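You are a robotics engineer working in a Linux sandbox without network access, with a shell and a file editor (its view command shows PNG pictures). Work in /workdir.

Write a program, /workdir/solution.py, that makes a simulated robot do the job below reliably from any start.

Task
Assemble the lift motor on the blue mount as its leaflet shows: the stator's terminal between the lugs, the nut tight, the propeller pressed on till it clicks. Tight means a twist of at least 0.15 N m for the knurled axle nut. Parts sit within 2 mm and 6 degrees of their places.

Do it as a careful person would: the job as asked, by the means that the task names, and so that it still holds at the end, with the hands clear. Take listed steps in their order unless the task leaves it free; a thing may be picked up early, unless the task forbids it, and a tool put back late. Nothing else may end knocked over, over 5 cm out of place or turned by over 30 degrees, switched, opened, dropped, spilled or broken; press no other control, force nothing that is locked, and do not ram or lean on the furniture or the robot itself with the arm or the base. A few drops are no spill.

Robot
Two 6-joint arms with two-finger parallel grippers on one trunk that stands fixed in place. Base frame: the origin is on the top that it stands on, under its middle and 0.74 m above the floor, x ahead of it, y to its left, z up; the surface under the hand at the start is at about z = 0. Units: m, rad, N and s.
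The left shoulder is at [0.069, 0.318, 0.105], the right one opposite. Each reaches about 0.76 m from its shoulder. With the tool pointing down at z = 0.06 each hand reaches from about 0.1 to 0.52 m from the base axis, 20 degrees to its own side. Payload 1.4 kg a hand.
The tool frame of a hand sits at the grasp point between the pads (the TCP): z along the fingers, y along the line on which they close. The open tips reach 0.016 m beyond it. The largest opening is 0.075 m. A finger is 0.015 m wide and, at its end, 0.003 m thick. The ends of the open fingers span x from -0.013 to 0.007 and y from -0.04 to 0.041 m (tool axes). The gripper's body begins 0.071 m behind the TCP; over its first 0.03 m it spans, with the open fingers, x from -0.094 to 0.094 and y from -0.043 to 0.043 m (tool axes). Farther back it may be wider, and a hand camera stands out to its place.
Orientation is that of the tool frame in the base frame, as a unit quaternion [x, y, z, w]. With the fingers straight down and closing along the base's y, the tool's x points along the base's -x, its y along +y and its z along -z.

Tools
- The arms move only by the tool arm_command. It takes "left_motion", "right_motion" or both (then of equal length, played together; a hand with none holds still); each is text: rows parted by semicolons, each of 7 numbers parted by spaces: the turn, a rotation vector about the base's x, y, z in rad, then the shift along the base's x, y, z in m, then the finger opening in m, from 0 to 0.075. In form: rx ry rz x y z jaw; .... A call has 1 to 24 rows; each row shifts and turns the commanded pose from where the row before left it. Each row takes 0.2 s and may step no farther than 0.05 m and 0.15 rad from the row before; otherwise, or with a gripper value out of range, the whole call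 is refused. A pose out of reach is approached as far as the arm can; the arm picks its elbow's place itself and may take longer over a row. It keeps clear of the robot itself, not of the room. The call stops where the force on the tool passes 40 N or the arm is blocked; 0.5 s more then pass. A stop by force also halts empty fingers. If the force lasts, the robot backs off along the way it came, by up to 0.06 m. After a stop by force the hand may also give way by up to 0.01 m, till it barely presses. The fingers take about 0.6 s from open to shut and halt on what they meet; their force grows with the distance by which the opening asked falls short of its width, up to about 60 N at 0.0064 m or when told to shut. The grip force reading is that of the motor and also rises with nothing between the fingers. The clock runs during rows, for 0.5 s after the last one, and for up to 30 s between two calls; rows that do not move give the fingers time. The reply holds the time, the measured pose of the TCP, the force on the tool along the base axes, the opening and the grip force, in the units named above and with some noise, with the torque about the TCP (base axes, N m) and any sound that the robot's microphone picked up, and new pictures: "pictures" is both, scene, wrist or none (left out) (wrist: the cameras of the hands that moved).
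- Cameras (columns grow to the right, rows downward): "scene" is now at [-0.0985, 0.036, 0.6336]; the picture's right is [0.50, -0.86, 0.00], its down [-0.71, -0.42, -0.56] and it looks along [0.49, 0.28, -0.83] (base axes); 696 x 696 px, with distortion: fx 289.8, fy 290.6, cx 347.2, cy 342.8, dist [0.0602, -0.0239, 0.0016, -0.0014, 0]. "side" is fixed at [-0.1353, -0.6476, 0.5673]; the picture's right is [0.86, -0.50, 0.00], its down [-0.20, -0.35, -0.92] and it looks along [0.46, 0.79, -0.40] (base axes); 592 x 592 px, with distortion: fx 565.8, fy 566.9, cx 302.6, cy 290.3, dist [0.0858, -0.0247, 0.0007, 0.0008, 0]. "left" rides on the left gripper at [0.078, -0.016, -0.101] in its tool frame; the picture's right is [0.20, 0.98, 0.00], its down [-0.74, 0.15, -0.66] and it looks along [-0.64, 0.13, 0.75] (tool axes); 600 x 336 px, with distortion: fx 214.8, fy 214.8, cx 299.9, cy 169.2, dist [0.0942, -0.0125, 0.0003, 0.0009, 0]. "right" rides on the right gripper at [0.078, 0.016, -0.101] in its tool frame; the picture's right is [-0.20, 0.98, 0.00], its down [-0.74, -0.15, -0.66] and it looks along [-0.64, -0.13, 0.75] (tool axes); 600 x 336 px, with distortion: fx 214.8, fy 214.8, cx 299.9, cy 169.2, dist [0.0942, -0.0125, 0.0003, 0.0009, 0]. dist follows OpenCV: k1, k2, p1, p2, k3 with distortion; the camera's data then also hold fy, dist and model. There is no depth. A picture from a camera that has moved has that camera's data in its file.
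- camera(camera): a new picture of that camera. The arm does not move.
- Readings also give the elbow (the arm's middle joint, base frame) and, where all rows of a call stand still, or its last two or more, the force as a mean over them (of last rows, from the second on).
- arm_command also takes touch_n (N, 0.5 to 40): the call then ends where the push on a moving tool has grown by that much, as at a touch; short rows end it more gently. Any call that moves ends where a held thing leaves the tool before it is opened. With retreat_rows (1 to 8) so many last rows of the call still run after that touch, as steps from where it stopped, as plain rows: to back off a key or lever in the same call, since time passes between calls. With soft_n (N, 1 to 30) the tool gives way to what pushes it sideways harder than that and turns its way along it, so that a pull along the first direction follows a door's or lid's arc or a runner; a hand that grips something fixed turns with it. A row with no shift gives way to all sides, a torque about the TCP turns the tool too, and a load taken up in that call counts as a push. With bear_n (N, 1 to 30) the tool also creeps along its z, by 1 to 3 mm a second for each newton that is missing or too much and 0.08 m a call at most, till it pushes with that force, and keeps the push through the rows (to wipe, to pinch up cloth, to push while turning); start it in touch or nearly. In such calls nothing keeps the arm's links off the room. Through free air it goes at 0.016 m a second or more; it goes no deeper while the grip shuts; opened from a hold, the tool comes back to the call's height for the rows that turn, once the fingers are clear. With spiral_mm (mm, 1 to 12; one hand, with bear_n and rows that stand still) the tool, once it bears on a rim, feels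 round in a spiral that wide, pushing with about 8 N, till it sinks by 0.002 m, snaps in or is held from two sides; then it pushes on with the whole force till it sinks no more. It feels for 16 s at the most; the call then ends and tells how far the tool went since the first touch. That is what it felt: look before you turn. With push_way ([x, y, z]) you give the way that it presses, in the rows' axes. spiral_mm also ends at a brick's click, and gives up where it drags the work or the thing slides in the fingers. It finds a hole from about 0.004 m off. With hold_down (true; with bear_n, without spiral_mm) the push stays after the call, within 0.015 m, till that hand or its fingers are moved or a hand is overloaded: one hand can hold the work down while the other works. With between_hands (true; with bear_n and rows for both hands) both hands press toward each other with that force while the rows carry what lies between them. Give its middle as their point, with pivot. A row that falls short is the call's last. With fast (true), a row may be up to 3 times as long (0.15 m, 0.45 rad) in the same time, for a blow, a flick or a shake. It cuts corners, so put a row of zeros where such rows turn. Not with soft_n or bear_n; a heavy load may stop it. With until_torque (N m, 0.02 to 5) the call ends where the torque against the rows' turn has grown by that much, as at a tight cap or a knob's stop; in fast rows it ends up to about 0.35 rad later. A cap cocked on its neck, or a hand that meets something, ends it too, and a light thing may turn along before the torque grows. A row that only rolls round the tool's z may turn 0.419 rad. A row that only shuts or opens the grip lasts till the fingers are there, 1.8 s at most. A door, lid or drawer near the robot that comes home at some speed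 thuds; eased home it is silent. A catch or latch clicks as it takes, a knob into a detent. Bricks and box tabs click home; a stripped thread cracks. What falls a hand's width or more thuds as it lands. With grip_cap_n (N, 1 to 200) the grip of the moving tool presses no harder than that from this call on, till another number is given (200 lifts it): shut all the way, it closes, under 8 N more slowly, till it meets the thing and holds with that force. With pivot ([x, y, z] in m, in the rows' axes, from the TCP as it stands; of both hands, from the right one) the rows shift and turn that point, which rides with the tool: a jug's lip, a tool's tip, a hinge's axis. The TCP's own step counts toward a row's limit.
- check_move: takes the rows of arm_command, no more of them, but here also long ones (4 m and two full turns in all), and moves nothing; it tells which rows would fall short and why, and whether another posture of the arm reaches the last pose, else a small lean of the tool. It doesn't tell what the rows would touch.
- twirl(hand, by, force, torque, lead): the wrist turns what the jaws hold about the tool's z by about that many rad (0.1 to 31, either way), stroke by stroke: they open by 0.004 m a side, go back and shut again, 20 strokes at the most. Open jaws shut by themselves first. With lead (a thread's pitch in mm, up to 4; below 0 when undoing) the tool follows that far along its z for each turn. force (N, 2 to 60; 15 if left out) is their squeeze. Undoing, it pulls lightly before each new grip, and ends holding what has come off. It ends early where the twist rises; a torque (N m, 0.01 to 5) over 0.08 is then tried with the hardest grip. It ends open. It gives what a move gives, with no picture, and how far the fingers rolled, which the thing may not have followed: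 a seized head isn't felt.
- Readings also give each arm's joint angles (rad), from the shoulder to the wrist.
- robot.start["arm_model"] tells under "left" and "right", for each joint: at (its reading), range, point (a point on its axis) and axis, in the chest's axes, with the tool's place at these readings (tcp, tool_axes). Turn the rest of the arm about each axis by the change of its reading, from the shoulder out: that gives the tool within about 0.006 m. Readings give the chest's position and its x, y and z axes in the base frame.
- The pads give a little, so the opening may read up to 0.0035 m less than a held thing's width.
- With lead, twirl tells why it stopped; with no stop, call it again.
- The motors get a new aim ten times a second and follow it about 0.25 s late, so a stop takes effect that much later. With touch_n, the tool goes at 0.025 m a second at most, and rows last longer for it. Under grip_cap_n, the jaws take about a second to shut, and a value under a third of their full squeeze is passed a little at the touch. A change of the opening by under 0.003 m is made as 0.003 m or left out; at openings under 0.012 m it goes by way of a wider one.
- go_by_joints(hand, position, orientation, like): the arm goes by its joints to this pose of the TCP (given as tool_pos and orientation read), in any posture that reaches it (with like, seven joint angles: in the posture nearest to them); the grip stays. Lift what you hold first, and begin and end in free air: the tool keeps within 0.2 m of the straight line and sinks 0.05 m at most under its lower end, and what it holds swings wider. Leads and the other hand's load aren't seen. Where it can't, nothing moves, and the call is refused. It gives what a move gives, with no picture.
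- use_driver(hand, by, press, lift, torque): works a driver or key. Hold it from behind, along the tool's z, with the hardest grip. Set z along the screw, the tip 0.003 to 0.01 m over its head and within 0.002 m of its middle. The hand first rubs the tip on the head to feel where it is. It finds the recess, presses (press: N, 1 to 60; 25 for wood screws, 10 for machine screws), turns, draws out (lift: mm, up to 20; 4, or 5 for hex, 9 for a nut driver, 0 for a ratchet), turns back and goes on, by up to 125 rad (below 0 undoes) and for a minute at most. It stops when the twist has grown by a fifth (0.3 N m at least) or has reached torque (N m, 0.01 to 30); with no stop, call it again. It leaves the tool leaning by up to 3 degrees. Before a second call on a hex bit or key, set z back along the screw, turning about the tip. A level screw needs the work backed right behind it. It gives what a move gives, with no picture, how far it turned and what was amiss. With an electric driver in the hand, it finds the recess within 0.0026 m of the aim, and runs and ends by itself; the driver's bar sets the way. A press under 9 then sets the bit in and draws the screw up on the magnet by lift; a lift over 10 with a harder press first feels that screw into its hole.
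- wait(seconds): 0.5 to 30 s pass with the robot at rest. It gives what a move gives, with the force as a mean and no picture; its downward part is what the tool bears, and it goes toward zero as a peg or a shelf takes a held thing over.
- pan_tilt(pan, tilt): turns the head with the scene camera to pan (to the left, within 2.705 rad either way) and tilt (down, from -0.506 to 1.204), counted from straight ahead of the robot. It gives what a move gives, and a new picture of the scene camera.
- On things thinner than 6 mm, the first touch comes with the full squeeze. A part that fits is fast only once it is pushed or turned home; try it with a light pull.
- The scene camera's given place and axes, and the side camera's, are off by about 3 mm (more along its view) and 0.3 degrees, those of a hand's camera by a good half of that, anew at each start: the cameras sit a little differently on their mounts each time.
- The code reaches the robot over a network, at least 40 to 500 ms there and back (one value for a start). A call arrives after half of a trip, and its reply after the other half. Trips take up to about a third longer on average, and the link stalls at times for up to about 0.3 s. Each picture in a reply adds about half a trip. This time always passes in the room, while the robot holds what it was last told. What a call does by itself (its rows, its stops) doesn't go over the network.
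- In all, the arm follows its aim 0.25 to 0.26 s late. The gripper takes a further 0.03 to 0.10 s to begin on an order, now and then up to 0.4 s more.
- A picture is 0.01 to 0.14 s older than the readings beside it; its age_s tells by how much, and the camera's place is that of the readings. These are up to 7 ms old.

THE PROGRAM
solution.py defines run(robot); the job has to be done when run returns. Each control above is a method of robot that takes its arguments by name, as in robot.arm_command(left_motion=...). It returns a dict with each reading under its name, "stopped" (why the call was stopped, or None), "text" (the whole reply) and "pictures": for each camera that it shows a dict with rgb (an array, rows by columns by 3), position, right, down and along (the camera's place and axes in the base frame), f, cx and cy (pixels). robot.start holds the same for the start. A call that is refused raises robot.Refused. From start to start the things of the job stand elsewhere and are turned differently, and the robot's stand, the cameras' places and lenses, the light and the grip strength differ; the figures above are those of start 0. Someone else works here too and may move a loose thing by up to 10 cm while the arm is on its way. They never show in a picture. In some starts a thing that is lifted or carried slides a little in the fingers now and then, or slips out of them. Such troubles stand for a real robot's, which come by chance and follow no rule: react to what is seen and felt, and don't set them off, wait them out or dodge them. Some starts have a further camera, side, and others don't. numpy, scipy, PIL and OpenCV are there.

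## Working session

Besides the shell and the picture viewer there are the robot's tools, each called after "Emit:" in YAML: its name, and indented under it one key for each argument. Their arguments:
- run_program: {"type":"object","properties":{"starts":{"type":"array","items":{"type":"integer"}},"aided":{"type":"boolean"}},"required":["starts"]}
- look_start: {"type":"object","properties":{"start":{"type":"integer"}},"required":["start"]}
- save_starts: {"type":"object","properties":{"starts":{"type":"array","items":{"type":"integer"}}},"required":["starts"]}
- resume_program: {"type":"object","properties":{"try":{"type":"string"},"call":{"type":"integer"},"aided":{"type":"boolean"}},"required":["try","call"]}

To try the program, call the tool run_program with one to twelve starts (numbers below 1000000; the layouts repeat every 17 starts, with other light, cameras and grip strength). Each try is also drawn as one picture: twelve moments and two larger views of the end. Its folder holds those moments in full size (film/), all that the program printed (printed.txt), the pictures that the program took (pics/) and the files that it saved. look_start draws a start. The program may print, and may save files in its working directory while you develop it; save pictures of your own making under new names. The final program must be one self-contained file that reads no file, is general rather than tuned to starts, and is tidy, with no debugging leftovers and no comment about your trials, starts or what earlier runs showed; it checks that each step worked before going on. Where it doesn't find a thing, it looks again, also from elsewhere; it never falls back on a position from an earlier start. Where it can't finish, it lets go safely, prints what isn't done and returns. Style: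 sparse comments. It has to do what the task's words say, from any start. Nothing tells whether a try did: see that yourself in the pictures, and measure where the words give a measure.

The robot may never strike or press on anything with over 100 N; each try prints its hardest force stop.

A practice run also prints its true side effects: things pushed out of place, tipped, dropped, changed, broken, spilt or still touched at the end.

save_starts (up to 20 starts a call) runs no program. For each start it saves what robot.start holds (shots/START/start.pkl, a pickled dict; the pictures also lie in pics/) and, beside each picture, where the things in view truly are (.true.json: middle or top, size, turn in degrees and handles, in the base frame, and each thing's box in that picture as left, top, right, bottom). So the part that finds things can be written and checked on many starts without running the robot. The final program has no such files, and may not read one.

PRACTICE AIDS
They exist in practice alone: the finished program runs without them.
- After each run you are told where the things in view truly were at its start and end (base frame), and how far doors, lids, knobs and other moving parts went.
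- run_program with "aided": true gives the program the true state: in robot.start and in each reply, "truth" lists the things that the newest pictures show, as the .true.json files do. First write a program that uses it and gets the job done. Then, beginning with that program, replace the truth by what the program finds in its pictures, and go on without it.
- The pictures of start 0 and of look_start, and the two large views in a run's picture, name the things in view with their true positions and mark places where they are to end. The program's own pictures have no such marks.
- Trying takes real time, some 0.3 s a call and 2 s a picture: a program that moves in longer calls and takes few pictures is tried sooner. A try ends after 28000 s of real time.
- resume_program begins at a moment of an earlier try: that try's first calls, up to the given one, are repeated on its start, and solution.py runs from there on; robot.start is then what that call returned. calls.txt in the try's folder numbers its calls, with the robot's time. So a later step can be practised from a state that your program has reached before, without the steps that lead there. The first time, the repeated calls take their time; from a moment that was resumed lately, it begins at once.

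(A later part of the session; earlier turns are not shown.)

```bash
cd /workdir; cat dev/mk.sh; wc -l dev/p*.py dev/dbg.py; cat dev/p1_core.py
```

```text
#!/bin/sh
cd /workdir/dev; cat p[0-9]*.py dbg.py "$@" > ../solution.py; python -m py_compile ../solution.py; rm -rf ../__pycache__
  176 dev/p1_core.py
  199 dev/p2_arm.py
  149 dev/p3_vis.py
   29 dev/p4_cal.py
  156 dev/p5_part.py
  100 dev/p6_spot.py
  113 dev/p7_plan.py
  546 dev/p8_job.py
   13 dev/plot.py
   43 dev/dbg.py
 1524 total
"""Assemble the lift motor: bearing, spacer, bearing, stator, bell, nut, propeller."""
import functools

import cv2
import numpy as np
from scipy.ndimage import map_coordinates, uniform_filter1d
from scipy.optimize import least_squares
from scipy.spatial.transform import Rotation

UP = np.array([0.0, 0.0, 1.0])
DOWN = np.diag([-1.0, 1.0, -1.0])
OPEN = 0.075
norm = np.linalg.norm
# A finger's corners in tool axes, with y counted outward from its pad.
FINGER = np.array([(x, y, z) for z, back, thick in ((0.0165, -0.004, 0.003), (-0.015, -0.022, 0.010),
                                                    (-0.052, -0.042, 0.027), (-0.075, -0.06, 0.027))
                   for x in (0.0075, back) for y in (0, thick)])
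# The underside of the gripper's body, and the camera.
HAND = np.array([(x, y, -0.071) for x in np.linspace(-0.094, 0.02, 5) for y in (-0.043, 0, 0.043)]
                + [(x, y, z) for x, z in ((0.06, -0.09), (0.094, -0.085), (0.11, -0.105)) for y in (-0.035, 0, 0.035)])


class Mishap(Exception):
    """Something went wrong that is worth another try."""


class Trouble(Exception):
    """The job can't go on."""


def rot(vector):
    return cv2.Rodrigues(np.asarray(vector, float))[0]


def rotvec(matrix):
    return Rotation.from_matrix(matrix).as_rotvec()


def wrap(angle, period=2 * np.pi):
    return (angle + period / 2) % period - period / 2


def flat(angle):
    return np.stack([np.cos(angle), np.sin(angle), 0 * angle], -1)


def bearing_of(vector):
    return np.arctan2(vector[1], vector[0])


def attitude(heading, pitch):
    """Tool axes: the camera faces `heading` and the fingers lean that way by `pitch`."""
    return rot(heading * UP) @ rot([0, -pitch, 0]) @ DOWN


def heading_of(R):
    return bearing_of(np.cross(R[:, 1], UP))


def tilted(axis):
    """The least turn that takes the vertical to this axis."""
    return rot(np.cross(UP, axis) / np.sinc(np.arccos(min(axis[2], 1.0)) / np.pi))


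def fingers(gap):
    return [(FINGER + [0, gap / 2, 0]) * [1, side, 1] for side in (1, -1)]


def hand_points(gap):
    return np.concatenate([HAND] + [np.linspace(finger[:-4], finger[4:], 4).reshape(-1, 3) for finger in fingers(gap)])


def sample(image, uv):
    if image.ndim == 3:
        return np.stack([sample(layer, uv) for layer in np.moveaxis(image, 2, 0)], -1)
    return map_coordinates(image, [uv[..., 1], uv[..., 0]], order=1, mode="nearest")


def blur(image, sigma):
    return cv2.GaussianBlur(image, (0, 0), sigma)


class Chain:
    """Kinematics of one arm."""

    def __init__(self, start, side):
        model = start["arm_model"][side]
        self.used = [i for i, axis in enumerate(model["axis"]) if norm(axis) > 0.5]
        chest = np.array(start["chest position"])
        self.at = np.array(model["at"])[self.used]
        self.limits = np.array(model["range"])[self.used]
        self.points = np.array(model["point"])[self.used] + chest
        axes = np.array(model["axis"])[self.used]
        self.axes = axes / norm(axes, axis=1)[:, None]
        self.tcp = np.array(model["tcp"]) + chest
        self.tool = Rotation.from_matrix(np.array(model["tool_axes"]).T).as_matrix()

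    def links(self, q):
        R, t, axes, points = np.eye(3), np.zeros(3), [], []
        for axis, point, angle in zip(self.axes, self.points, q - self.at):
            axes.append(R @ axis)
            points.append(R @ point + t)
            R = R @ rot(axis * angle)
            t = points[-1] - R @ point
        return R @ self.tcp + t, R @ self.tool, np.array(axes), np.array(points)

    def pose(self, q):
        return self.links(q)[:2]

    def jacobian(self, q, point=None):
        p, _, axes, points = self.links(q)
        return np.vstack([np.cross(axes, (p if point is None else point) - points).T, axes.T])

    def solve(self, p, R, q):
        for _ in range(30):
            here, turned, axes, points = self.links(q)
            miss = np.r_[p - here, rotvec(R @ turned.T)]
            if np.abs(miss).max() < 3e-5:
                return q
            J = np.vstack([np.cross(axes, here - points).T, axes.T])
            step = np.linalg.solve(J.T @ J + 1e-5 * np.eye(6), J.T @ miss)
            q = q + step * min(1.0, 0.5 / np.abs(step).max())
        return None

    def loads(self, q):
        """Rough gravity torque on each joint, in N m."""
        p, _, axes, points = self.links(q)
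        masses = [(2, 1.4, (points[1] + points[2]) / 2), (3, 1.0, (points[2] + 2 * points[3]) / 3),
                  (5, 0.9, (points[5] + p) / 2 + (points[5] - p) * 0.4)]
        torque = np.zeros(6)
        for n, mass, centre in masses:
            torque[:n] += (np.cross(centre - points[:n], -9.81 * mass * UP) * axes[:n]).sum(1)
        return torque


class View:
    """A picture and the camera that took it."""

    def __init__(self, picture):
        self.rgb = picture["rgb"]
        self.t = np.array(picture["position"], float)
        axes = np.array([picture["right"], picture["down"], picture["along"]]).T
        self.R = Rotation.from_matrix(axes).as_matrix()
        self.K = np.array([[picture["f"], 0, picture["cx"]],
                           [0, picture.get("fy", picture["f"]), picture["cy"]], [0, 0, 1]])
        self.dist = np.array(picture.get("dist", np.zeros(5)), float)
        self.hidden = np.zeros(self.rgb.shape[:2], np.float32)
        self.cache = {}

    def project(self, points):
        local = (np.asarray(points) - self.t) @ self.R
        depth = np.maximum(local[..., 2], 1e-3)
        x, y = local[..., 0] / depth, local[..., 1] / depth
        r2 = np.minimum(x * x + y * y, 3.0)
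        k1, k2, p1, p2, k3 = self.dist
        gain = 1 + r2 * (k1 + r2 * (k2 + r2 * k3))
        u = x * gain + 2 * p1 * x * y + p2 * (r2 + 2 * x * x)
        v = y * gain + p1 * (r2 + 2 * y * y) + 2 * p2 * x * y
        return np.stack([u * self.K[0, 0] + self.K[0, 2], v * self.K[1, 1] + self.K[1, 2]], -1)

    def rays(self, uv):
        plain = cv2.undistortPoints(np.array(uv, float).reshape(-1, 1, 2), self.K, self.dist).reshape(-1, 2)
        return np.c_[plain, np.ones(len(plain))] @ self.R.T

    def ground(self, uv, z):
        rays = self.rays(uv)
        return self.t + rays * ((z - self.t[2]) / np.minimum(rays[:, 2:], -1e-3))

    def shows(self, uv, margin=4):
        height, width = self.rgb.shape[:2]
        return ((uv[..., 0] > margin) & (uv[..., 0] < width - 1 - margin) & (uv[..., 1] > margin)
                & (uv[..., 1] < height - 1 - margin) & (sample(self.hidden, uv) < 0.5))

    def hide(self, points):
        """Mark the outline of a convex body as hiding what lies behind it."""
        cv2.fillConvexPoly(self.hidden, cv2.convexHull(self.project(points).round().astype(np.int32)), 1.0)
```

```bash
cd /workdir; cat dev/p2_arm.py dev/p3_vis.py dev/p4_cal.py
```

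```text
class Arm:
    """One arm. Poses are true ones: the readings plus errors learnt from views of the mount."""
    # Six joint offsets, the sag of three joints under load, and a shift of the whole arm.
    ERROR_SPREAD = np.array([0.04] * 6 + [0.002, 0.002, 0.005] + [0.015] * 3)
    STIFFNESS = np.array([80, 80, 80, 10, 10, 10])

    def __init__(self, robot, side):
        self.robot, self.side = robot, side
        self.chain = Chain(robot.start, side)
        self.base = self.chain.points[0] * [1, 1, 0]
        self.reply = robot.start
        self.jaw = OPEN
        self.command = self.q
        self.bias = np.zeros(6)
        self.errors = np.zeros(12)
        self.sightings = []
        self.lens_shift = np.zeros(3)
        self.middle = 0.0
        self.heard = ""
        view = View(robot.start["pictures"][side])
        self.lens_R = self.chain.tool.T @ view.R
        self.lens_t = self.chain.tool.T @ (view.t - self.chain.tcp)

    def reading(self, name):
        return np.array(self.reply[f"{self.side}_{name}"])

    @property
    def q(self):
        return self.reading("joint angles")[self.chain.used]

    @property
    def gap(self):
        return float(self.reading("finger_gap"))

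    def bent(self, q):
        return q + self.errors[:6] + np.r_[0, self.errors[6:9], 0, 0] * self.chain.loads(q)

    def pose(self, q=None):
        p, R = self.chain.pose(self.bent(self.q if q is None else q))
        return p + self.errors[9:], R

    def eye(self, q=None):
        p, R = self.pose(q)
        return p + R @ (self.lens_t + self.lens_shift), R @ self.lens_R

    def tool(self, view):
        """The tool's pose that goes with a view's."""
        R = view.R @ self.lens_R.T
        return view.t - R @ (self.lens_t + self.lens_shift), R

    def learn(self, view, point, weight):
        """Fit the errors to one more view. `weight` tells how well its pose is known, taken about `point`."""
        self.sightings.append((view.q, view.t, view.R, point, weight))

        def residuals(errors):
            self.errors, misses = errors, []
            for q, t, R, pivot, weight in self.sightings:
                eye, axes = self.eye(q)
                turn = axes @ R.T
                misses.append(weight @ np.r_[eye + turn @ (pivot - t) - pivot, rotvec(turn)])
            return np.concatenate(misses)

        self.errors = refine(residuals, self.errors, np.zeros(12), self.ERROR_SPREAD, 1.0, robust=False)[0]

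    def outward(self, p):
        return bearing_of(p - self.base)

    def solve(self, p, R, seed=None):
        """Motor angles for a true pose, or None if it is out of reach."""
        if seed is None:
            seed = self.chain.at.copy()
            seed[0] += self.chain.axes[0, 2] * wrap(self.outward(p) - self.outward(self.chain.tcp))
            seed[5] = self.chain.axes[5, 2] * wrap(heading_of(R) - self.outward(p))
        true = self.chain.solve(p - self.errors[9:], R, seed)
        if true is None:
            return None
        q = true - (self.bent(true) - true)
        return q if self.slack(q) > 0 else None

    def slack(self, q):
        low, high = self.chain.limits.T
        return min((q - low).min() - 0.05, (high - q).min() - 0.05, q[2] - 0.25)

    def lean(self, p, R, seed=None):
        """Like solve, but lets the fingers lean outward as far as it takes."""
        axis = np.cross(flat(self.outward(p)), UP)
        for angle in np.arange(0, 1.0, 0.04):
            q = self.solve(p, rot(axis * angle) @ R, seed)
            if q is not None:
                return q
        raise Mishap(f"the {self.side} arm can't reach {p.round(3)}")

    def band(self, q):
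        """How far each joint trails its command through friction."""
        shoulder = 0.009 + 0.0022 * abs(self.chain.loads(q)[1])
        return np.array([0.0045, shoulder, 0.020, 0.013, 0.013, 0.012])

    def send(self, commands, **options):
        rows = []
        p0, R0 = self.chain.pose(self.command)
        for command in commands:
            p1, R1 = self.chain.pose(command)
            turn, shift = rotvec(R1 @ R0.T), p1 - p0
            n = int(max(norm(turn) / 0.148, norm(shift) / 0.049)) + 1
            rows += [" ".join(f"{v:.6f}" for v in [*turn / n, *shift / n, self.jaw])] * n
            p0, R0 = p1, R1
        for i in range(0, len(rows), 24):
            self.reply = self.robot.arm_command(**{self.side + "_motion": "; ".join(rows[i:i + 24])}, **options)
            self.heard += str(self.reply.get("heard", ""))
            if self.reply["stopped"] or "out of reach" in self.reply["text"]:
                self.command = self.q
                return False
        self.command = commands[-1]
        return True

    def follow(self, path, rest=1, free=True, **options):
        """Run through motor angles, leading each joint by its friction."""
        start = last = self.q
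        lead = np.clip((self.command - start - self.bias) / self.band(start), -1, 1)
        commands = []
        for q in path:
            lead = np.where(np.abs(q - last) > 4e-4, np.sign(q - last), lead * 0.5)
            commands.append(q + self.bias + lead * self.band(q))
            last = q
        done = self.send(commands + commands[-1:] * rest, **options)
        if done and free:
            moved = (np.abs(lead) == 1) & (lead * (self.q - start) > -0.002)
            self.bias += np.where(moved, np.clip(last - self.q, -0.02, 0.02) * 0.6, 0)
        return done

    def line(self, p, R, step=0.03):
        """Motor angles along a path that curves round the arm's base."""
        p0, R0 = self.pose()
        a0, a1 = self.outward(p0), self.outward(p)
        r0, r1 = norm((p0 - self.base)[:2]), norm((p - self.base)[:2])
        rolls, tilts = [], []
        for angle, axes in ((a0, R0), (a1, R)):
            heading = heading_of(axes)
            rolls.append(wrap(heading - angle))
            tilts.append(rotvec(rot(-heading * UP) @ axes @ DOWN))
        swing = wrap(a1 - a0)
        length = norm([swing * (r0 + r1) / 2, r1 - r0, p[2] - p0[2]])
        turn = abs(swing + rolls[1] - rolls[0]) + norm(tilts[1] - tilts[0])
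        n = int(max(length / step, turn / 0.13)) + 1
        path, q = [], self.q
        for s in np.arange(1, n + 1) / n:
            angle = a0 + s * swing
            point = self.base + flat(angle) * (r0 + s * (r1 - r0)) + UP * (p0[2] + s * (p[2] - p0[2]))
            heading = angle + rolls[0] + s * (rolls[1] - rolls[0])
            q = self.lean(point, rot(heading * UP) @ rot(tilts[0] + s * (tilts[1] - tilts[0])) @ DOWN, q)
            path.append(q)
        return path

    def move(self, p, R, step=0.03, **options):
        return self.follow(self.line(np.asarray(p, float), R, step), **options)

    def levers(self, point):
        """How far a point of the tool moves for each joint's turn."""
        return self.chain.jacobian(self.bent(self.q), point - self.errors[9:])[:3]

    def nudge(self, point, shift):
        """Shift a point of the tool a little, with few joints: the wrist's are the finest."""
        level = abs(shift[2]) < 0.002
        joints, step = [3, 4] if level else [1, 3, 4], np.zeros(6)
        step[joints] = np.linalg.solve(self.levers(point)[:len(joints), joints], shift[:len(joints)])
        return self.follow([self.q + step], rest=2)

    def press(self, point, force):
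        """Push straight down at a point of the tool."""
        give = -self.levers(point)[2] / self.STIFFNESS
        return self.follow([self.q + give * f for f in np.linspace(max(force - 6, 1), force, 3)], rest=2, free=False)

    def relax(self):
        self.send([self.q + self.bias] * 2)

    def grip(self, opening):
        self.jaw = float(np.clip(opening, 0, OPEN))
        self.send([self.command] * 2)

    def twirl(self, **options):
        self.reply = self.robot.twirl(hand=self.side, **options)
        self.command, self.jaw = self.q, self.gap
        return str(self.reply["stopped"])

    def look(self):
        view = View(self.robot.camera(camera=self.side)["pictures"][self.side])
        tool_R = view.R @ self.lens_R.T
        view.q = self.chain.solve(view.t - tool_R @ self.lens_t, tool_R, self.q)
        return self.mask(view)

    def mask(self, view):
        view.t, view.R = self.lens_t + self.lens_shift, self.lens_R
        palm = np.array([(x, y, z) for x in (0.01, -0.05) for y in (-0.045, 0.045) for z in (-0.06, -0.1)])
        for body in fingers(self.gap) + [palm]:
            view.hide(body)
        view.t, view.R = self.eye(view.q)
        return view


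def tint(view, name):
    """A colour feature of the picture, white-balanced on its grey parts."""
    if "rgb" not in view.cache:
        rgb = view.rgb.astype(np.float32)
        pixels = rgb[::4, ::4].reshape(-1, 3)
        level = pixels.mean(1)
        pale = pixels[(level > np.percentile(level, 45)) & (np.ptp(pixels, axis=1) < 0.3 * level)]
        pale = pale if len(pale) > 200 else pixels
        cast = np.median(pale / pale.mean(1, keepdims=True), axis=0)
        view.cache["rgb"] = rgb / (cast * np.percentile(pale.mean(1), 30))
    if name not in view.cache:
        r, g, b = np.moveaxis(blur(view.cache["rgb"], 0.6), 2, 0)
        level = (r + g + b) / 3
        view.cache[name] = {
            "light": lambda: level,
            "dark": lambda: -np.minimum(level, 0.9),
            "blue": lambda: b - r,
            "red": lambda: r - (g + b) / 2,
            "yellow": lambda: (r + g) / 2 - b,
            "green": lambda: g - r,
            "any": lambda: np.log(np.dstack([r, g, b]) + 0.2) / 1.7,
        }[name]()
    return view.cache[name]


def normals(view, points, tangents, outwards):
    uv = view.project(points)
    along = view.project(points + tangents * 1e-4) - uv
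    across = np.c_[along[:, 1], -along[:, 0]] / (norm(along, axis=1)[:, None] + 1e-12)
    side = (across * (view.project(points + outwards * 1e-4) - uv)).sum(1)
    return uv, across * np.where(side < 0, -1, 1)[:, None]


def contrast(image, inner, outer):
    """How far the image falls between two places; with several layers, how much it changes."""
    fall = sample(image, inner) - sample(image, outer)
    return norm(fall, axis=-1) if image.ndim == 3 else fall


def seek_edges(image, uv, across, reach):
    """The steepest fall of the image along each normal: its place and its height."""
    steps = np.arange(-reach - 1, reach + 1.01, 0.25)
    line = uv[:, None] + steps[None, :, None] * across[:, None]
    fall = contrast(image, line[:, :-8], line[:, 8:])
    best = fall.argmax(1)
    rows, k = np.arange(len(uv)), np.clip(best, 1, fall.shape[1] - 2)
    a, b, c = fall[rows, k - 1], fall[rows, k], fall[rows, k + 1]
    offset = steps[4 + k] + 0.25 * np.clip((a - c) / np.minimum(2 * (a - 2 * b + c), -1e-9), -1, 1)
    return uv + offset[:, None] * across, np.where(best == k, b, 0)


def refine(residuals, x, prior, spread, scale, robust=True, rounds=3):
    """Gauss-Newton. Returns the estimate, the information in the data, and the residuals."""
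    weight = np.diag(1 / np.asarray(spread) ** 2)
    for _ in range(rounds):
        r = residuals(x)
        J = np.array([(residuals(x + d) - r) / 1e-5 for d in np.eye(len(x)) * 1e-5]).T
        w = 1 / (1 + (r / scale) ** 2) ** 2 / (2 * scale) ** 2 if robust else np.full(len(r), scale ** -2)
        information = J.T @ (J * w[:, None])
        x = x - np.linalg.solve(information + weight, J.T @ (r * w) + weight @ (x - prior))
    return x, information, residuals(x)


class Mount:
    """The blue mount. Heights are above the bench."""
    HALF, PLATE_NEAR, PLATE_FAR = 0.050, 0.003, 0.0054
    SCREW, SCREW_TOP = 0.040, 0.01055
    FLANGE_R, FLANGE = 0.03115, 0.0301
    TIP = 0.0702

    def __init__(self, centre, yaw):
        self.centre, self.yaw = np.array([centre[0], centre[1], 0.0]), yaw
        self.tip = self.centre + UP * self.TIP

    def outline(self, eye):
        """Points on the borders of the blue area, with the way out of it."""
        points, outwards = [], []
        for way in flat(self.yaw + np.arange(4) * np.pi / 2):
            z = self.PLATE_NEAR if (eye - self.centre) @ way > self.HALF else self.PLATE_FAR
            for s in np.linspace(-0.04, 0.04, 27):
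                points.append(way * self.HALF + np.cross(UP, way) * s + UP * z)
                outwards.append(way)
        for way in flat(self.yaw + np.radians(np.arange(-148, 149, 4))):
            points.append(way * self.FLANGE_R + UP * self.FLANGE)
            outwards.append(-way)
        return np.array(points) + self.centre, np.array(outwards)

    def screws(self):
        corners = flat(self.yaw + np.pi / 4 + np.arange(4) * np.pi / 2)
        return self.centre + corners * self.SCREW * np.sqrt(2) + UP * self.SCREW_TOP

    def align(self, view, reach):
        """Turn the view so that the plate's outline lies roughly on the blue area."""
        blue = np.clip(tint(view, "blue") / (tint(view, "light") + 0.1) / 0.6, 0, 1)
        mask = np.full(blue.shape, 0, np.float32)
        corners = self.centre + flat(self.yaw + np.pi / 4 + np.arange(4) * np.pi / 2) * self.HALF * np.sqrt(2)
        rim = np.concatenate([np.linspace(corners[i - 1], corners[i], 6) for i in range(4)]) + UP * self.PLATE_FAR
        flange = self.centre + flat(np.arange(0, 6.28, 0.2)) * self.FLANGE_R + UP * self.FLANGE
        cv2.fillPoly(mask, [view.project(rim).round().astype(np.int32)], 1.0)
        cv2.fillPoly(mask, [view.project(flange).round().astype(np.int32)], 0.0)
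        padded = cv2.copyMakeBorder(blue.astype(np.float32) - 0.3, *[reach] * 4, cv2.BORDER_CONSTANT, value=0)
        dv, du = np.unravel_index(cv2.matchTemplate(padded, mask, cv2.TM_CCORR).argmax(), (2 * reach + 1,) * 2)
        uv = view.project(self.centre)
        seen, aimed = view.rays([uv + [du - reach, dv - reach], uv])
        view.R = rot(np.cross(seen / norm(seen), aimed / norm(aimed))) @ view.R

    def track(self, view, shift, turn):
        """Correct the view's pose against the mount, from a guess good to `shift` and `turn`."""
        pivot, t0, R0 = self.tip, view.t.copy(), view.R.copy()

        def place(x):
            view.R, view.t = rot(x[3:]) @ R0, pivot + x[:3] + rot(x[3:]) @ (t0 - pivot)

        self.align(view, int(np.clip(2000 * shift + 300 * turn, 8, 60)))
        x = np.r_[0.0, 0.0, 0.0, rotvec(view.R @ R0.T)]
        x[:3] = t0 - pivot - rot(x[3:]) @ (t0 - pivot)
        blue, light = tint(view, "blue"), tint(view, "light")
        pits = blur(light, 2.0) - blur(light, 0.5)
        grid = np.stack(np.meshgrid(*[np.arange(-2, 2.01, 0.2)] * 2), -1).reshape(-1, 2)
        for reach in (10, 6, 3, 2, 1.5):
            place(x)
            points, outwards = self.outline(view.t)
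            uv, across = normals(view, points, np.cross(UP, outwards), outwards)
            found, fall = seek_edges(blue, uv, across, reach)
            beyond = found + 3 * across
            good = (view.shows(uv) & (fall > 0.16) & (sample(light, beyond) > 0.5)
                    & (np.abs(sample(blue, beyond)) < 0.2))
            heads, seen = [], []
            for screw in self.screws() if reach < 3 else []:
                near = view.project(screw) + grid
                depth = map_coordinates(pits, near.T[::-1], order=3, prefilter=False, mode="nearest")
                if view.shows(near).all() and depth.max() > 0.06 and np.abs(grid[depth.argmax()]).max() < 1.9:
                    heads.append(screw)
                    seen.append(near[depth.argmax()])

            def residuals(x):
                place(x)
                edges = ((view.project(points[good]) - found[good]) * across[good]).sum(1)
                dots = (view.project(np.reshape(heads, (-1, 3))) - np.reshape(seen, (-1, 2))).ravel()
                return np.r_[edges, dots, dots, dots, dots]

            x, information, r = refine(residuals, x, np.zeros(6), [shift] * 3 + [turn] * 3, max(0.5, reach / 4))
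        doubt = np.linalg.inv(information + np.eye(6)) + np.diag([0.0005] * 3 + [0.003] * 3) ** 2
        view.weight = np.linalg.cholesky(np.linalg.inv(doubt)).T
        view.support = int((np.abs(r[:good.sum()]) < 0.6).sum())
        view.debug = (found[good], np.reshape(seen, (-1, 2)), r)
        return view.support >= 35


def seat_camera(arm, views):
    """Where the hand camera really sits, from where it shows the open fingertips."""
    light = np.minimum(np.max([tint(view, "light") for view in views], axis=0), 1.05)
    probe = View.__new__(View)
    probe.K, probe.dist, probe.R, probe.t = views[0].K, views[0].dist, arm.lens_R, arm.lens_t
    tips = np.array([[0.006, -0.0389, 0.014], [0.006, 0.0389, 0.014]])
    seen = []
    for uv in np.round(probe.project(tips) + [0, 6]):
        patch = cv2.resize(cv2.getRectSubPix(light, (41, 41), tuple(uv)), None, fx=5, fy=5,
                           interpolation=cv2.INTER_CUBIC)
        dark, bright = np.percentile(patch[-50:], 15), np.median(patch[:50])
        labels = cv2.connectedComponents((patch < (dark + bright) / 2).astype(np.uint8))[1]
        if bright < 1.5 * dark or not labels[-1].any():
            return False
        rows, columns = np.nonzero(labels == np.bincount(labels[-1][labels[-1] > 0]).argmax())
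        seen.append(uv + (np.c_[columns, rows][:600].mean(0) - 102) / 5)

    def residuals(shift):
        probe.t = arm.lens_t + shift
        return (probe.project(tips) - seen).ravel()

    shift = least_squares(lambda x: np.r_[residuals(x) / 0.4, x / 0.003], np.zeros(3), x_scale=0.001).x
    r = residuals(shift)
    if norm(shift) > 0.009 or np.abs(r).max() > 1.5:
        return False
    arm.lens_shift = shift
    return True
```

```bash
cd /workdir; cat dev/p5_part.py dev/p6_spot.py dev/p7_plan.py
```

```text
class Place:
    """Where a part is: the middle of its top, its axis, and the way its terminal or blades point."""

    def __init__(self, top, axis=UP, way=None):
        self.top, self.axis, self.way = top, axis, way

    def moved(self, p, R):
        return Place(p + R @ self.top, R @ self.axis, None if self.way is None else R @ self.way)

    def within(self, p, R):
        return self.moved(-R.T @ p, R.T)


def around(axis, angles):
    """Directions square to a nearly upright axis, by their bearings."""
    return flat(angles) @ tilted(axis).T


class Shape:
    """A turned part, known by the circles on which a colour ends.

    A circle is (colour, radius, depth below the top, +1 if the colour lies inside it or -1,
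    and the arc that shows, in degrees from the side that faces the camera).
    """

    def __init__(self, name, radius, height, contrast, circles):
        self.name, self.radius, self.height, self.contrast, self.circles = name, radius, height, contrast, circles

    def edges(self, eye, top, axis):
        near = np.cross(np.cross(axis, eye - top), axis)
        near /= norm(near)
        for colour, radius, depth, sign, (first, last) in self.circles:
            angles = np.radians(np.linspace(first, last, max(3, int((last - first) * (radius + 0.004) * 7))))
            angles = np.r_[angles, -angles]
            ways = np.outer(np.cos(angles), near) + np.outer(np.sin(angles), np.cross(axis, near))
            yield colour, ways * radius - axis * depth, np.cross(axis, ways), ways * sign

    def align(self, view, top, axis, reach):
        """The place, across the line of sight, where the circles match best."""
        shifts = np.stack(np.meshgrid(*[np.arange(-reach, reach + 1)] * 2), -1).reshape(-1, 1, 2)
        score, count = 0, 0
        for colour, points, tangents, outwards in self.edges(view.t, top, axis):
            uv, across = normals(view, top + points[::2], tangents[::2], outwards[::2])
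            fall = contrast(tint(view, colour), uv - 1.5 * across + shifts, uv + 1.5 * across + shifts)
            score, count = score + np.clip(fall / self.contrast, -2, 2).sum(1), count + len(uv)
        ray = view.rays(view.project(top) + shifts[score.argmax()])[0]
        return view.t + ray * ((top - view.t) @ axis) / (ray @ axis)

    def direction(self, view, top, axis, guess):
        return None

    def fit(self, view, guess, spread, tilt, reach):
        """The part's place and the share of its circles seen, from a guess good to `spread` and `tilt`."""
        top, axis = guess.top, guess.axis
        sides = np.linalg.svd(axis[None])[2][1:]
        scale = np.linalg.cholesky(spread) if np.ndim(spread) == 2 else np.diag(spread)
        x = np.r_[np.linalg.solve(scale, self.align(view, top, axis, reach) - top), 0, 0, 0]
        for reach in (3, 2, 1.5):
            turn, rows, count = rot(x[3:5] @ sides), [], 0
            for colour, points, tangents, outwards in self.edges(view.t, top + scale @ x[:3], turn @ axis):
                uv, across = normals(view, top + scale @ x[:3] + points, tangents, outwards)
                found, fall = seek_edges(tint(view, colour), uv, across, reach)
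                shown = view.shows(uv)
                rows.append(np.c_[points @ turn, found, across][shown & (fall > self.contrast / 2)])
                count += shown.sum()
            rows = np.concatenate(rows)

            def residuals(x):
                uv = view.project(top + scale @ x[:3] + rows[:, :3] @ rot(x[3:5] @ sides).T)
                return ((uv - rows[:, 3:5]) * rows[:, 5:]).sum(1) + x[5]

            x, information, r = refine(residuals, x, np.zeros(6), [1, 1, 1, tilt, tilt, 0.2], reach / 2.5)
        view.debug = (rows, r, information, x)
        top, axis = top + scale @ x[:3], rot(x[3:5] @ sides) @ axis
        angle = self.direction(view, top, axis, None if guess.way is None else bearing_of(tilted(axis).T @ guess.way))
        place = Place(top, axis, None if angle is None else around(axis, angle))
        return place, (np.abs(r) < 0.6).sum() / max(count, 12)


class Stator(Shape):
    ANGLES = np.radians(np.arange(0, 360, 2))

    def terminal(self, view, top, axis):
        """Roughly which way the terminal points, or None if it doesn't show."""
        points = around(axis, self.ANGLES)[:, None] * np.linspace(0.031, 0.038, 4)[:, None] - axis * 0.020
        sight = view.t - top - points
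        rises = np.linspace(0, 0.020, 6)[:, None, None, None]
        passes = norm(np.cross(points + sight * rises / (sight @ axis)[..., None], axis), axis=-1).min(0)
        uv = view.project(top + points)
        orange = sample(tint(view, "yellow"), uv) > 0.25 * sample(tint(view, "light"), uv) + 0.08
        share = (orange & (passes > 0.027) & view.shows(uv)).mean(1)
        window = uniform_filter1d(share, 11, mode="wrap")
        if window.max() < 0.4:
            return None
        offsets = wrap(self.ANGLES - self.ANGLES[window.argmax()])
        return self.ANGLES[window.argmax()] + np.average(offsets, weights=share * (np.abs(offsets) < 0.3))

    def direction(self, view, top, axis, guess):
        """The bearing of the tooth that carries the terminal."""
        seen = self.terminal(view, top, axis)
        guess = guess if seen is None else seen
        if guess is None:
            return None
        points = around(axis, self.ANGLES)[:, None] * np.array([[0.022], [0.0232]]) - axis * 0.0018
        copper = sample(tint(view, "red"), view.project(top + points)).mean(1)
        copper -= uniform_filter1d(copper, 15, mode="wrap")
        facing = np.maximum(np.cos(self.ANGLES - bearing_of(view.t - top)), 0) ** 2
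        return guess + wrap(np.angle((copper * facing) @ np.exp(12j * self.ANGLES)) / 12 - guess, np.pi / 6)


class Propeller(Shape):
    """Known by the dark outline of its spinner."""
    DEPTHS = np.r_[0.022 * np.linspace(0.1, 1, 30) ** 2, np.linspace(0.024, 0.034, 6)]
    RADII = 0.0186 * (1 - (1 - np.minimum(DEPTHS / 0.022, 1)) ** 2) ** 0.6
    PROFILE = np.array([RADII, DEPTHS, np.arctan(np.gradient(RADII, DEPTHS))])

    def edges(self, eye, top, axis):
        yield from super().edges(eye, top, axis)
        near = np.cross(np.cross(axis, eye - top), axis)
        radius, depth, slope = self.PROFILE
        cosine = (radius - np.tan(slope) * ((eye - top) @ axis + depth)) / norm(near)
        keep = np.tile(np.abs(cosine) < 1, 2)
        angles = np.outer([1, -1], np.arccos(np.clip(cosine, -1, 1))).ravel()[keep, None]
        radius, depth, slope = np.tile(self.PROFILE, 2)[:, keep, None]
        ways = (np.cos(angles) * near + np.sin(angles) * np.cross(axis, near)) / norm(near)
        points, outwards = ways * radius - axis * depth, ways * np.cos(slope) + axis * np.sin(slope)
        yield "dark", points, np.cross(outwards, top + points - eye), outwards

    def direction(self, view, top, axis, guess):
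        """The bearing of the blades."""
        angles = guess + np.radians(np.arange(-30, 30.1, 0.5))
        along, across = np.meshgrid(np.outer([1, -1], np.linspace(0.045, 0.125, 12)), np.linspace(-1, 1, 9))
        across = across * np.interp(np.abs(along), [0.045, 0.07, 0.13], [0.017, 0.018, 0.008])
        points = (around(axis, angles)[:, None] * along.reshape(-1, 1)
                  + around(axis, angles + np.pi / 2)[:, None] * across.reshape(-1, 1))
        uv = view.project(top - axis * 0.028 + points)
        shown = view.shows(uv)
        dark = (shown * sample(tint(view, "dark"), uv)).sum(1) - 0.9 * 10
        dark /= shown.sum(1) + 10
        if np.ptp(dark) < 0.1:
            return guess
        return np.average(angles, weights=np.maximum(dark - dark.max() + 0.2 * np.ptp(dark), 0))


WHOLE = (5, 175)
BEARING = Shape("bearing", 0.011, 0.007, 0.12, [("red", 0.00928, 0, 1, WHOLE), ("red", 0.00583, 0.00018, -1, WHOLE)])
SPACER = Shape("spacer", 0.007, 0.010, 0.10, [("yellow", 0.00675, 0, 1, (95, 175)), ("yellow", 0.0065, 0.01, 1, (5, 80)),
                                              ("yellow", 0.00655, 0.005, 1, (84, 90))])
STATOR = Stator("stator", 0.025, 0.022, 0.12, [("green", 0.02014, 0.0009, 1, WHOLE), ("light", 0.0174, 0, -1, WHOLE)])
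BELL = Shape("bell", 0.029, 0.028, 0.12, [("red", 0.02926, 0.005, 1, (100, 175)), ("red", 0.02914, 0.0089, 1, (5, 75)),
                                          ("red", 0.0089, 0, -1, WHOLE)])
NUT = Shape("nut", 0.013, 0.019, 0.16, [("any", 0.00385, 0, -1, WHOLE), ("any", 0.0124, 0, 1, WHOLE),
                                        ("any", 0.0124, 0.0135, 1, (5, 70))])
PROPELLER = Propeller("propeller", 0.019, 0.040, 0.2, [("dark", 0.0187, 0.040, 1, (5, 75))])


CELL = 0.002
BENCH = np.stack(np.meshgrid(np.arange(-0.04, 0.66, CELL), np.arange(-0.52, 0.76, CELL), indexing="ij"), -1)
# For each part: the height at which it is sought, radii in mm, and the features' levels at those radii.
LOOKS = {
    "bearing": (0.024, [0, 7, 10, 14], {"red": [0.15, 0.35, 0.2, 0], "yellow": [0, 0.02, 0.02, 0]}),
    "spacer": (0.024, [0, 7, 11], {"red": [0.1, 0.07, 0], "yellow": [0.25, 0.2, 0]}),
    "stator": (0.028, [0, 15, 19, 23, 30], {"red": [-0.06, -0.14, 0, 0.17, 0], "yellow": [0.03, 0.14, 0.17, 0.16, 0]}),
    "bell": (0.023, [0, 8, 23, 34], {"red": [0.65, 0.95, 0.95, 0], "yellow": [-0.06, -0.11, -0.11, 0]}),
    "nut": (0.026, [0, 2, 4, 7, 12], {"pit": [0.8, 0.62, 0.15, -0.15, 0], "red": [0] * 5, "yellow": [0] * 5}),
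}


def overhead(view, height):
    """Colour features on a level plane, as if seen from above. Bare bench and board read zero."""
    if height not in view.cache:
        uv = view.project(np.dstack([BENCH, np.full(BENCH.shape[:2], height)]))
        shown = view.shows(uv).astype(np.float32)
        tint(view, "light")
        r, g, b = np.moveaxis(cv2.remap(view.cache["rgb"], uv.astype(np.float32), None, cv2.INTER_LINEAR), 2, 0)
        level = (r + g + b) / 3
        coarse = np.clip(np.where(shown, level, 1) * 100, 0, 255).astype(np.uint8)[::2, ::2]
        ground = cv2.resize(cv2.medianBlur(coarse, 25), level.shape[::-1]) / np.float32(100) + 0.1
        logs = np.log(level + 0.15)
        features = {"red": (r - g) / (level + 0.2), "yellow": (g - b) / (level + 0.2),
                    "dark": np.clip(1.6 - 2 * (level + 0.1) / ground, 0, 0.7), "pit": blur(logs, 2) - logs}
        view.cache[height] = {name: image * shown for name, image in features.items()}
    return view.cache[height]


def match(features, template, window, floor=0.15):
    """How much each place looks like the template, from 0 to 1."""
    def spread(image, kernel):
        return cv2.filter2D(image, -1, kernel.astype(np.float32), borderType=cv2.BORDER_CONSTANT)

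    power = sum((image ** 2).sum() for image in template.values())
    product = sum(spread(features[name], image) for name, image in template.items())
    energy = np.maximum(spread(sum(features[name] ** 2 for name in template), window), 0)
    return product / np.sqrt((energy + floor * power) * power)


def patch(radius):
    """Forward and leftward distances on a square of cells."""
    n = int(radius / CELL)
    return np.mgrid[-n:n + 1, -n:n + 1] * CELL


def peaks(score, least, count=4):
    rows, columns = np.nonzero((score > least) & (score == cv2.dilate(score, np.ones((13, 13)))))
    return sorted(zip(score[rows, columns], rows, columns), reverse=True)[:count]


def spot_round(view, shape, allowed):
    radii = np.hypot(*patch(shape.radius + 0.014))
    height, marks, levels = LOOKS[shape.name]
    template = {name: np.interp(radii * 1000, marks, level) for name, level in levels.items()}
    score = match(overhead(view, height), template, radii < shape.radius + 0.014) * allowed
    return [(s, Place(np.r_[BENCH[i, j], height])) for s, i, j in peaks(score, 0.4)]


def spot_propeller(view, allowed):
    dark = {"dark": cv2.resize(overhead(view, 0.012)["dark"], None, fx=0.5, fy=0.5, interpolation=cv2.INTER_AREA)}
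    x, y = patch(0.08) * 2
    angles, scores = np.radians(np.arange(0, 180, 5)), []
    for angle in angles:
        along, across = np.abs(x * np.cos(angle) + y * np.sin(angle)), np.abs(y * np.cos(angle) - x * np.sin(angle))
        width = np.interp(along, [0, 0.012, 0.022, 0.05, 0.08, 0.14], [0.02, 0.018, 0.009, 0.016, 0.014, 0.004])
        body = 0.6 * np.clip((width - across) / 0.006 + 0.5, 0, 1) * (along < 0.14)
        scores.append(match(dark, {"dark": body}, (across < 0.036) & (along < 0.16)))
    score = np.max(scores, 0) * allowed[::2, ::2]
    best = angles[np.argmax(scores, 0)]
    return [(s, Place(np.r_[BENCH[2 * i, 2 * j] + CELL / 2, 0.04], UP, flat(best[i, j])))
            for s, i, j in peaks(score, 0.4)]


def spot(view, shape, allowed):
    """Places that look like the part, best first, each with its score."""
    found = spot_propeller(view, allowed) if shape is PROPELLER else spot_round(view, shape, allowed)
    if shape in (BEARING, SPACER):
        # The stator's windings and terminal have their colours.
        stators = [place.top for score, place in spot_round(view, STATOR, allowed) if score > 0.6]
        found = [(score - 0.15 * any(norm(place.top - top) < 0.048 for top in stators), place)
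                 for score, place in found]
    return sorted(found, key=lambda pair: -pair[0])


def spot_mount(view, allowed):
    """The best match of the blue plate, as (score, mount)."""
    features = overhead(view, 0.005)
    blue = {"blue": np.clip(-features["red"] - features["yellow"], 0, 0.8) * (features["red"] < 0)}
    x, y = patch(0.09)
    best = (0, None)
    for yaw in np.radians(np.arange(-44, 46, 2)):
        reach = np.maximum(np.abs(x * np.cos(yaw) + y * np.sin(yaw)), np.abs(y * np.cos(yaw) - x * np.sin(yaw)))
        plate = np.clip((Mount.HALF - reach) / CELL + 0.5, 0, 1) * (np.hypot(x, y) > 0.04)
        score = match(blue, {"blue": 0.8 * plate}, (reach < 0.065) & (np.hypot(x, y) > 0.04)) * allowed
        if score.max() > best[0]:
            best = (score.max(), Mount(BENCH.reshape(-1, 2)[score.argmax()], yaw))
    return best


class Step:
    """How a part is fitted. Heights are those of its foot above the bench.

    score, share: how well it has to match when sought and when seen close up.
    depth: how far below its top the fingertips go. rests: heights of what it may stand on.
    entry: where it meets what guides it. release: where it is let go. seat: where it ends.
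    """

    def __init__(self, shape, score, share, depth, rests, entry, release, seat):
        self.shape, self.score, self.share, self.depth, self.rests = shape, score, share, depth, np.array(rests)
        self.entry, self.release, self.seat = entry, release, seat
        self.top = seat + shape.height
        self.opening = min(2 * shape.radius + 0.024, OPEN)

    def grasp(self, place, R):
        """The TCP for holding the part with the tool's axes R."""
        depth = self.depth
        if place.top[2] - self.shape.height < PEG - 0.005:
            depth = min(depth, self.shape.height - 0.001)
        return place.top - place.axis * (depth - 0.004) - R @ [0.001, 0, 0.012]


PEG, BOARD = 0.018, 0.008
STEPS = [
    Step(BEARING, 0.82, 0.55, 0.009, [PEG, BOARD, 0], Mount.TIP, 0.039, 0.035),
    Step(SPACER, 0.78, 0.45, 0.010, [PEG, BOARD, 0], Mount.TIP, 0.045, 0.042),
    Step(BEARING, 0.82, 0.55, 0.009, [PEG, BOARD, 0], Mount.TIP, 0.054, 0.052),
    Step(STATOR, 0.60, 0.40, 0.013, [BOARD, 0], 0.0365, 0.030, 0.030),
    Step(BELL, 0.82, 0.55, 0.017, [0], 0.058, 0.036, 0.0365),
    Step(NUT, 0.58, 0.20, 0.014, [BOARD, 0], Mount.TIP, 0.0668, 0.060),
    Step(PROPELLER, 0.72, 0.35, 0.034, [0], 0.079, 0.061, 0.059),
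]
PITCHES = (0.03, 0.15, 0.25, 0.35, 0.47)
ROLLS = np.linspace(-1.8, 1.8, 19)


def footprint(shape, place):
    """A part as upright cylinders: x, y, radius, height."""
    cylinders = [[*place.top[:2], shape.radius, place.top[2] + 0.004]]
    if shape is PROPELLER:
        for along in np.arange(-0.125, 0.13, 0.025):
            cylinders.append([*(place.top + place.way * along)[:2], 0.016, place.top[2] - 0.02])
    return cylinders


class Planner:
    """Chooses how the hand is turned, so that it reaches and stays clear of things."""

    def __init__(self, arm, mount, done, obstacles, chance):
        self.arm, self.mount, self.chance = arm, mount, chance
        self.obstacles = np.array([[*arm.base[:2], 0.06, 0.3], [0, 0, 0.045, 0.7]] + obstacles)
        x, y, _ = mount.centre
        self.motor = np.array([[x, y, 0.004, Mount.TIP], [x, y, Mount.FLANGE_R, 0.033],
                               [*(mount.centre - flat(mount.yaw) * 0.034)[:2], 0.012, 0.037]]
                              + [[*screw[:2], 0.005, screw[2]] for screw in mount.screws()]
                              + [[x, y, step.shape.radius, step.top] for step in done])

    def cost(self, p, R, gap, rise):
        roll = wrap(heading_of(R) - self.arm.outward(p))
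        if abs(roll) > 1.9:
            return np.inf
        margin = flat(self.arm.outward(p)) * 0.006
        q = self.arm.solve(p + margin + UP * rise, R)
        if q is None or self.arm.solve(p - margin, R, q) is None:
            return np.inf
        points = p + hand_points(gap) @ R.T
        on_motor = norm((p - self.mount.centre)[:2]) < 0.012
        cylinders = self.obstacles if on_motor else np.r_[self.obstacles, self.motor]
        beside = norm(points[:, None, :2] - cylinders[:, :2], axis=2) - cylinders[:, 2]
        room = np.maximum(beside, points[:, 2:] - cylinders[:, 3]).min(0)
        # The leaflet stands behind the work.
        overhang = max(points[:, 0].max() - max(p[0], self.mount.centre[0] + 0.07) - 0.05, 0)
        return 3 * (np.maximum(1 - room / 0.012, 0) ** 2).sum() + 20 * overhang + 0.3 * roll ** 2 + self.chance()

    def vantage(self, point, height, rolls):
        """A pose from which the camera looks down at a point."""
        options = []
        for pitch in PITCHES + (0.6,):
            for heading in self.arm.outward(point) + rolls:
                p, R = np.r_[point[:2], height] - flat(heading) * 0.03, attitude(heading, pitch)
                options.append((2 * pitch + self.cost(p, R, OPEN, 0), p, R))
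        cost, p, R = min(options, key=lambda option: option[0])
        return (p, R) if cost < np.inf else None

    def transfer(self, step, found):
        """The tool's axes for taking the part and its heading over the axle, or None."""
        seated = Place(self.mount.centre + UP * (step.entry + step.shape.height))

        @functools.cache
        def take(heading, pitch):
            R = tilted(found.axis) @ attitude(heading, pitch)
            return self.cost(step.grasp(found, R), R, step.opening, step.depth + 0.012)

        @functools.cache
        def put(heading, pitch):
            R = attitude(heading, pitch)
            return self.cost(step.grasp(seated, R), R, step.opening, 0.012)

        lugs = self.mount.yaw + np.pi
        if step.shape is STATOR:
            pairs = [(bearing_of(found.way) + turn, lugs + turn) for turn in np.arange(12) * np.pi / 6]
        elif step.shape is PROPELLER:
            pairs = [(bearing_of(found.way) + turn + one, lugs + turn + other)
                     for turn in (-0.5, 0.5) for one in (0, np.pi) for other in (0, np.pi)]
        else:
            pairs = [(self.arm.outward(found.top) + one, self.arm.outward(seated.top) + other)
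                     for one in ROLLS for other in ROLLS]
        cost, pitch, first, second = min((4 * pitch + take(first, pitch) + put(second, pitch), pitch, first, second)
                                         for pitch in PITCHES for first, second in pairs)
        note("plan", self.arm.side, cost, pitch, wrap(first - self.arm.outward(found.top)), wrap(second - self.arm.outward(seated.top)))
        return (tilted(found.axis) @ attitude(first, pitch), second) if cost < np.inf else None
```

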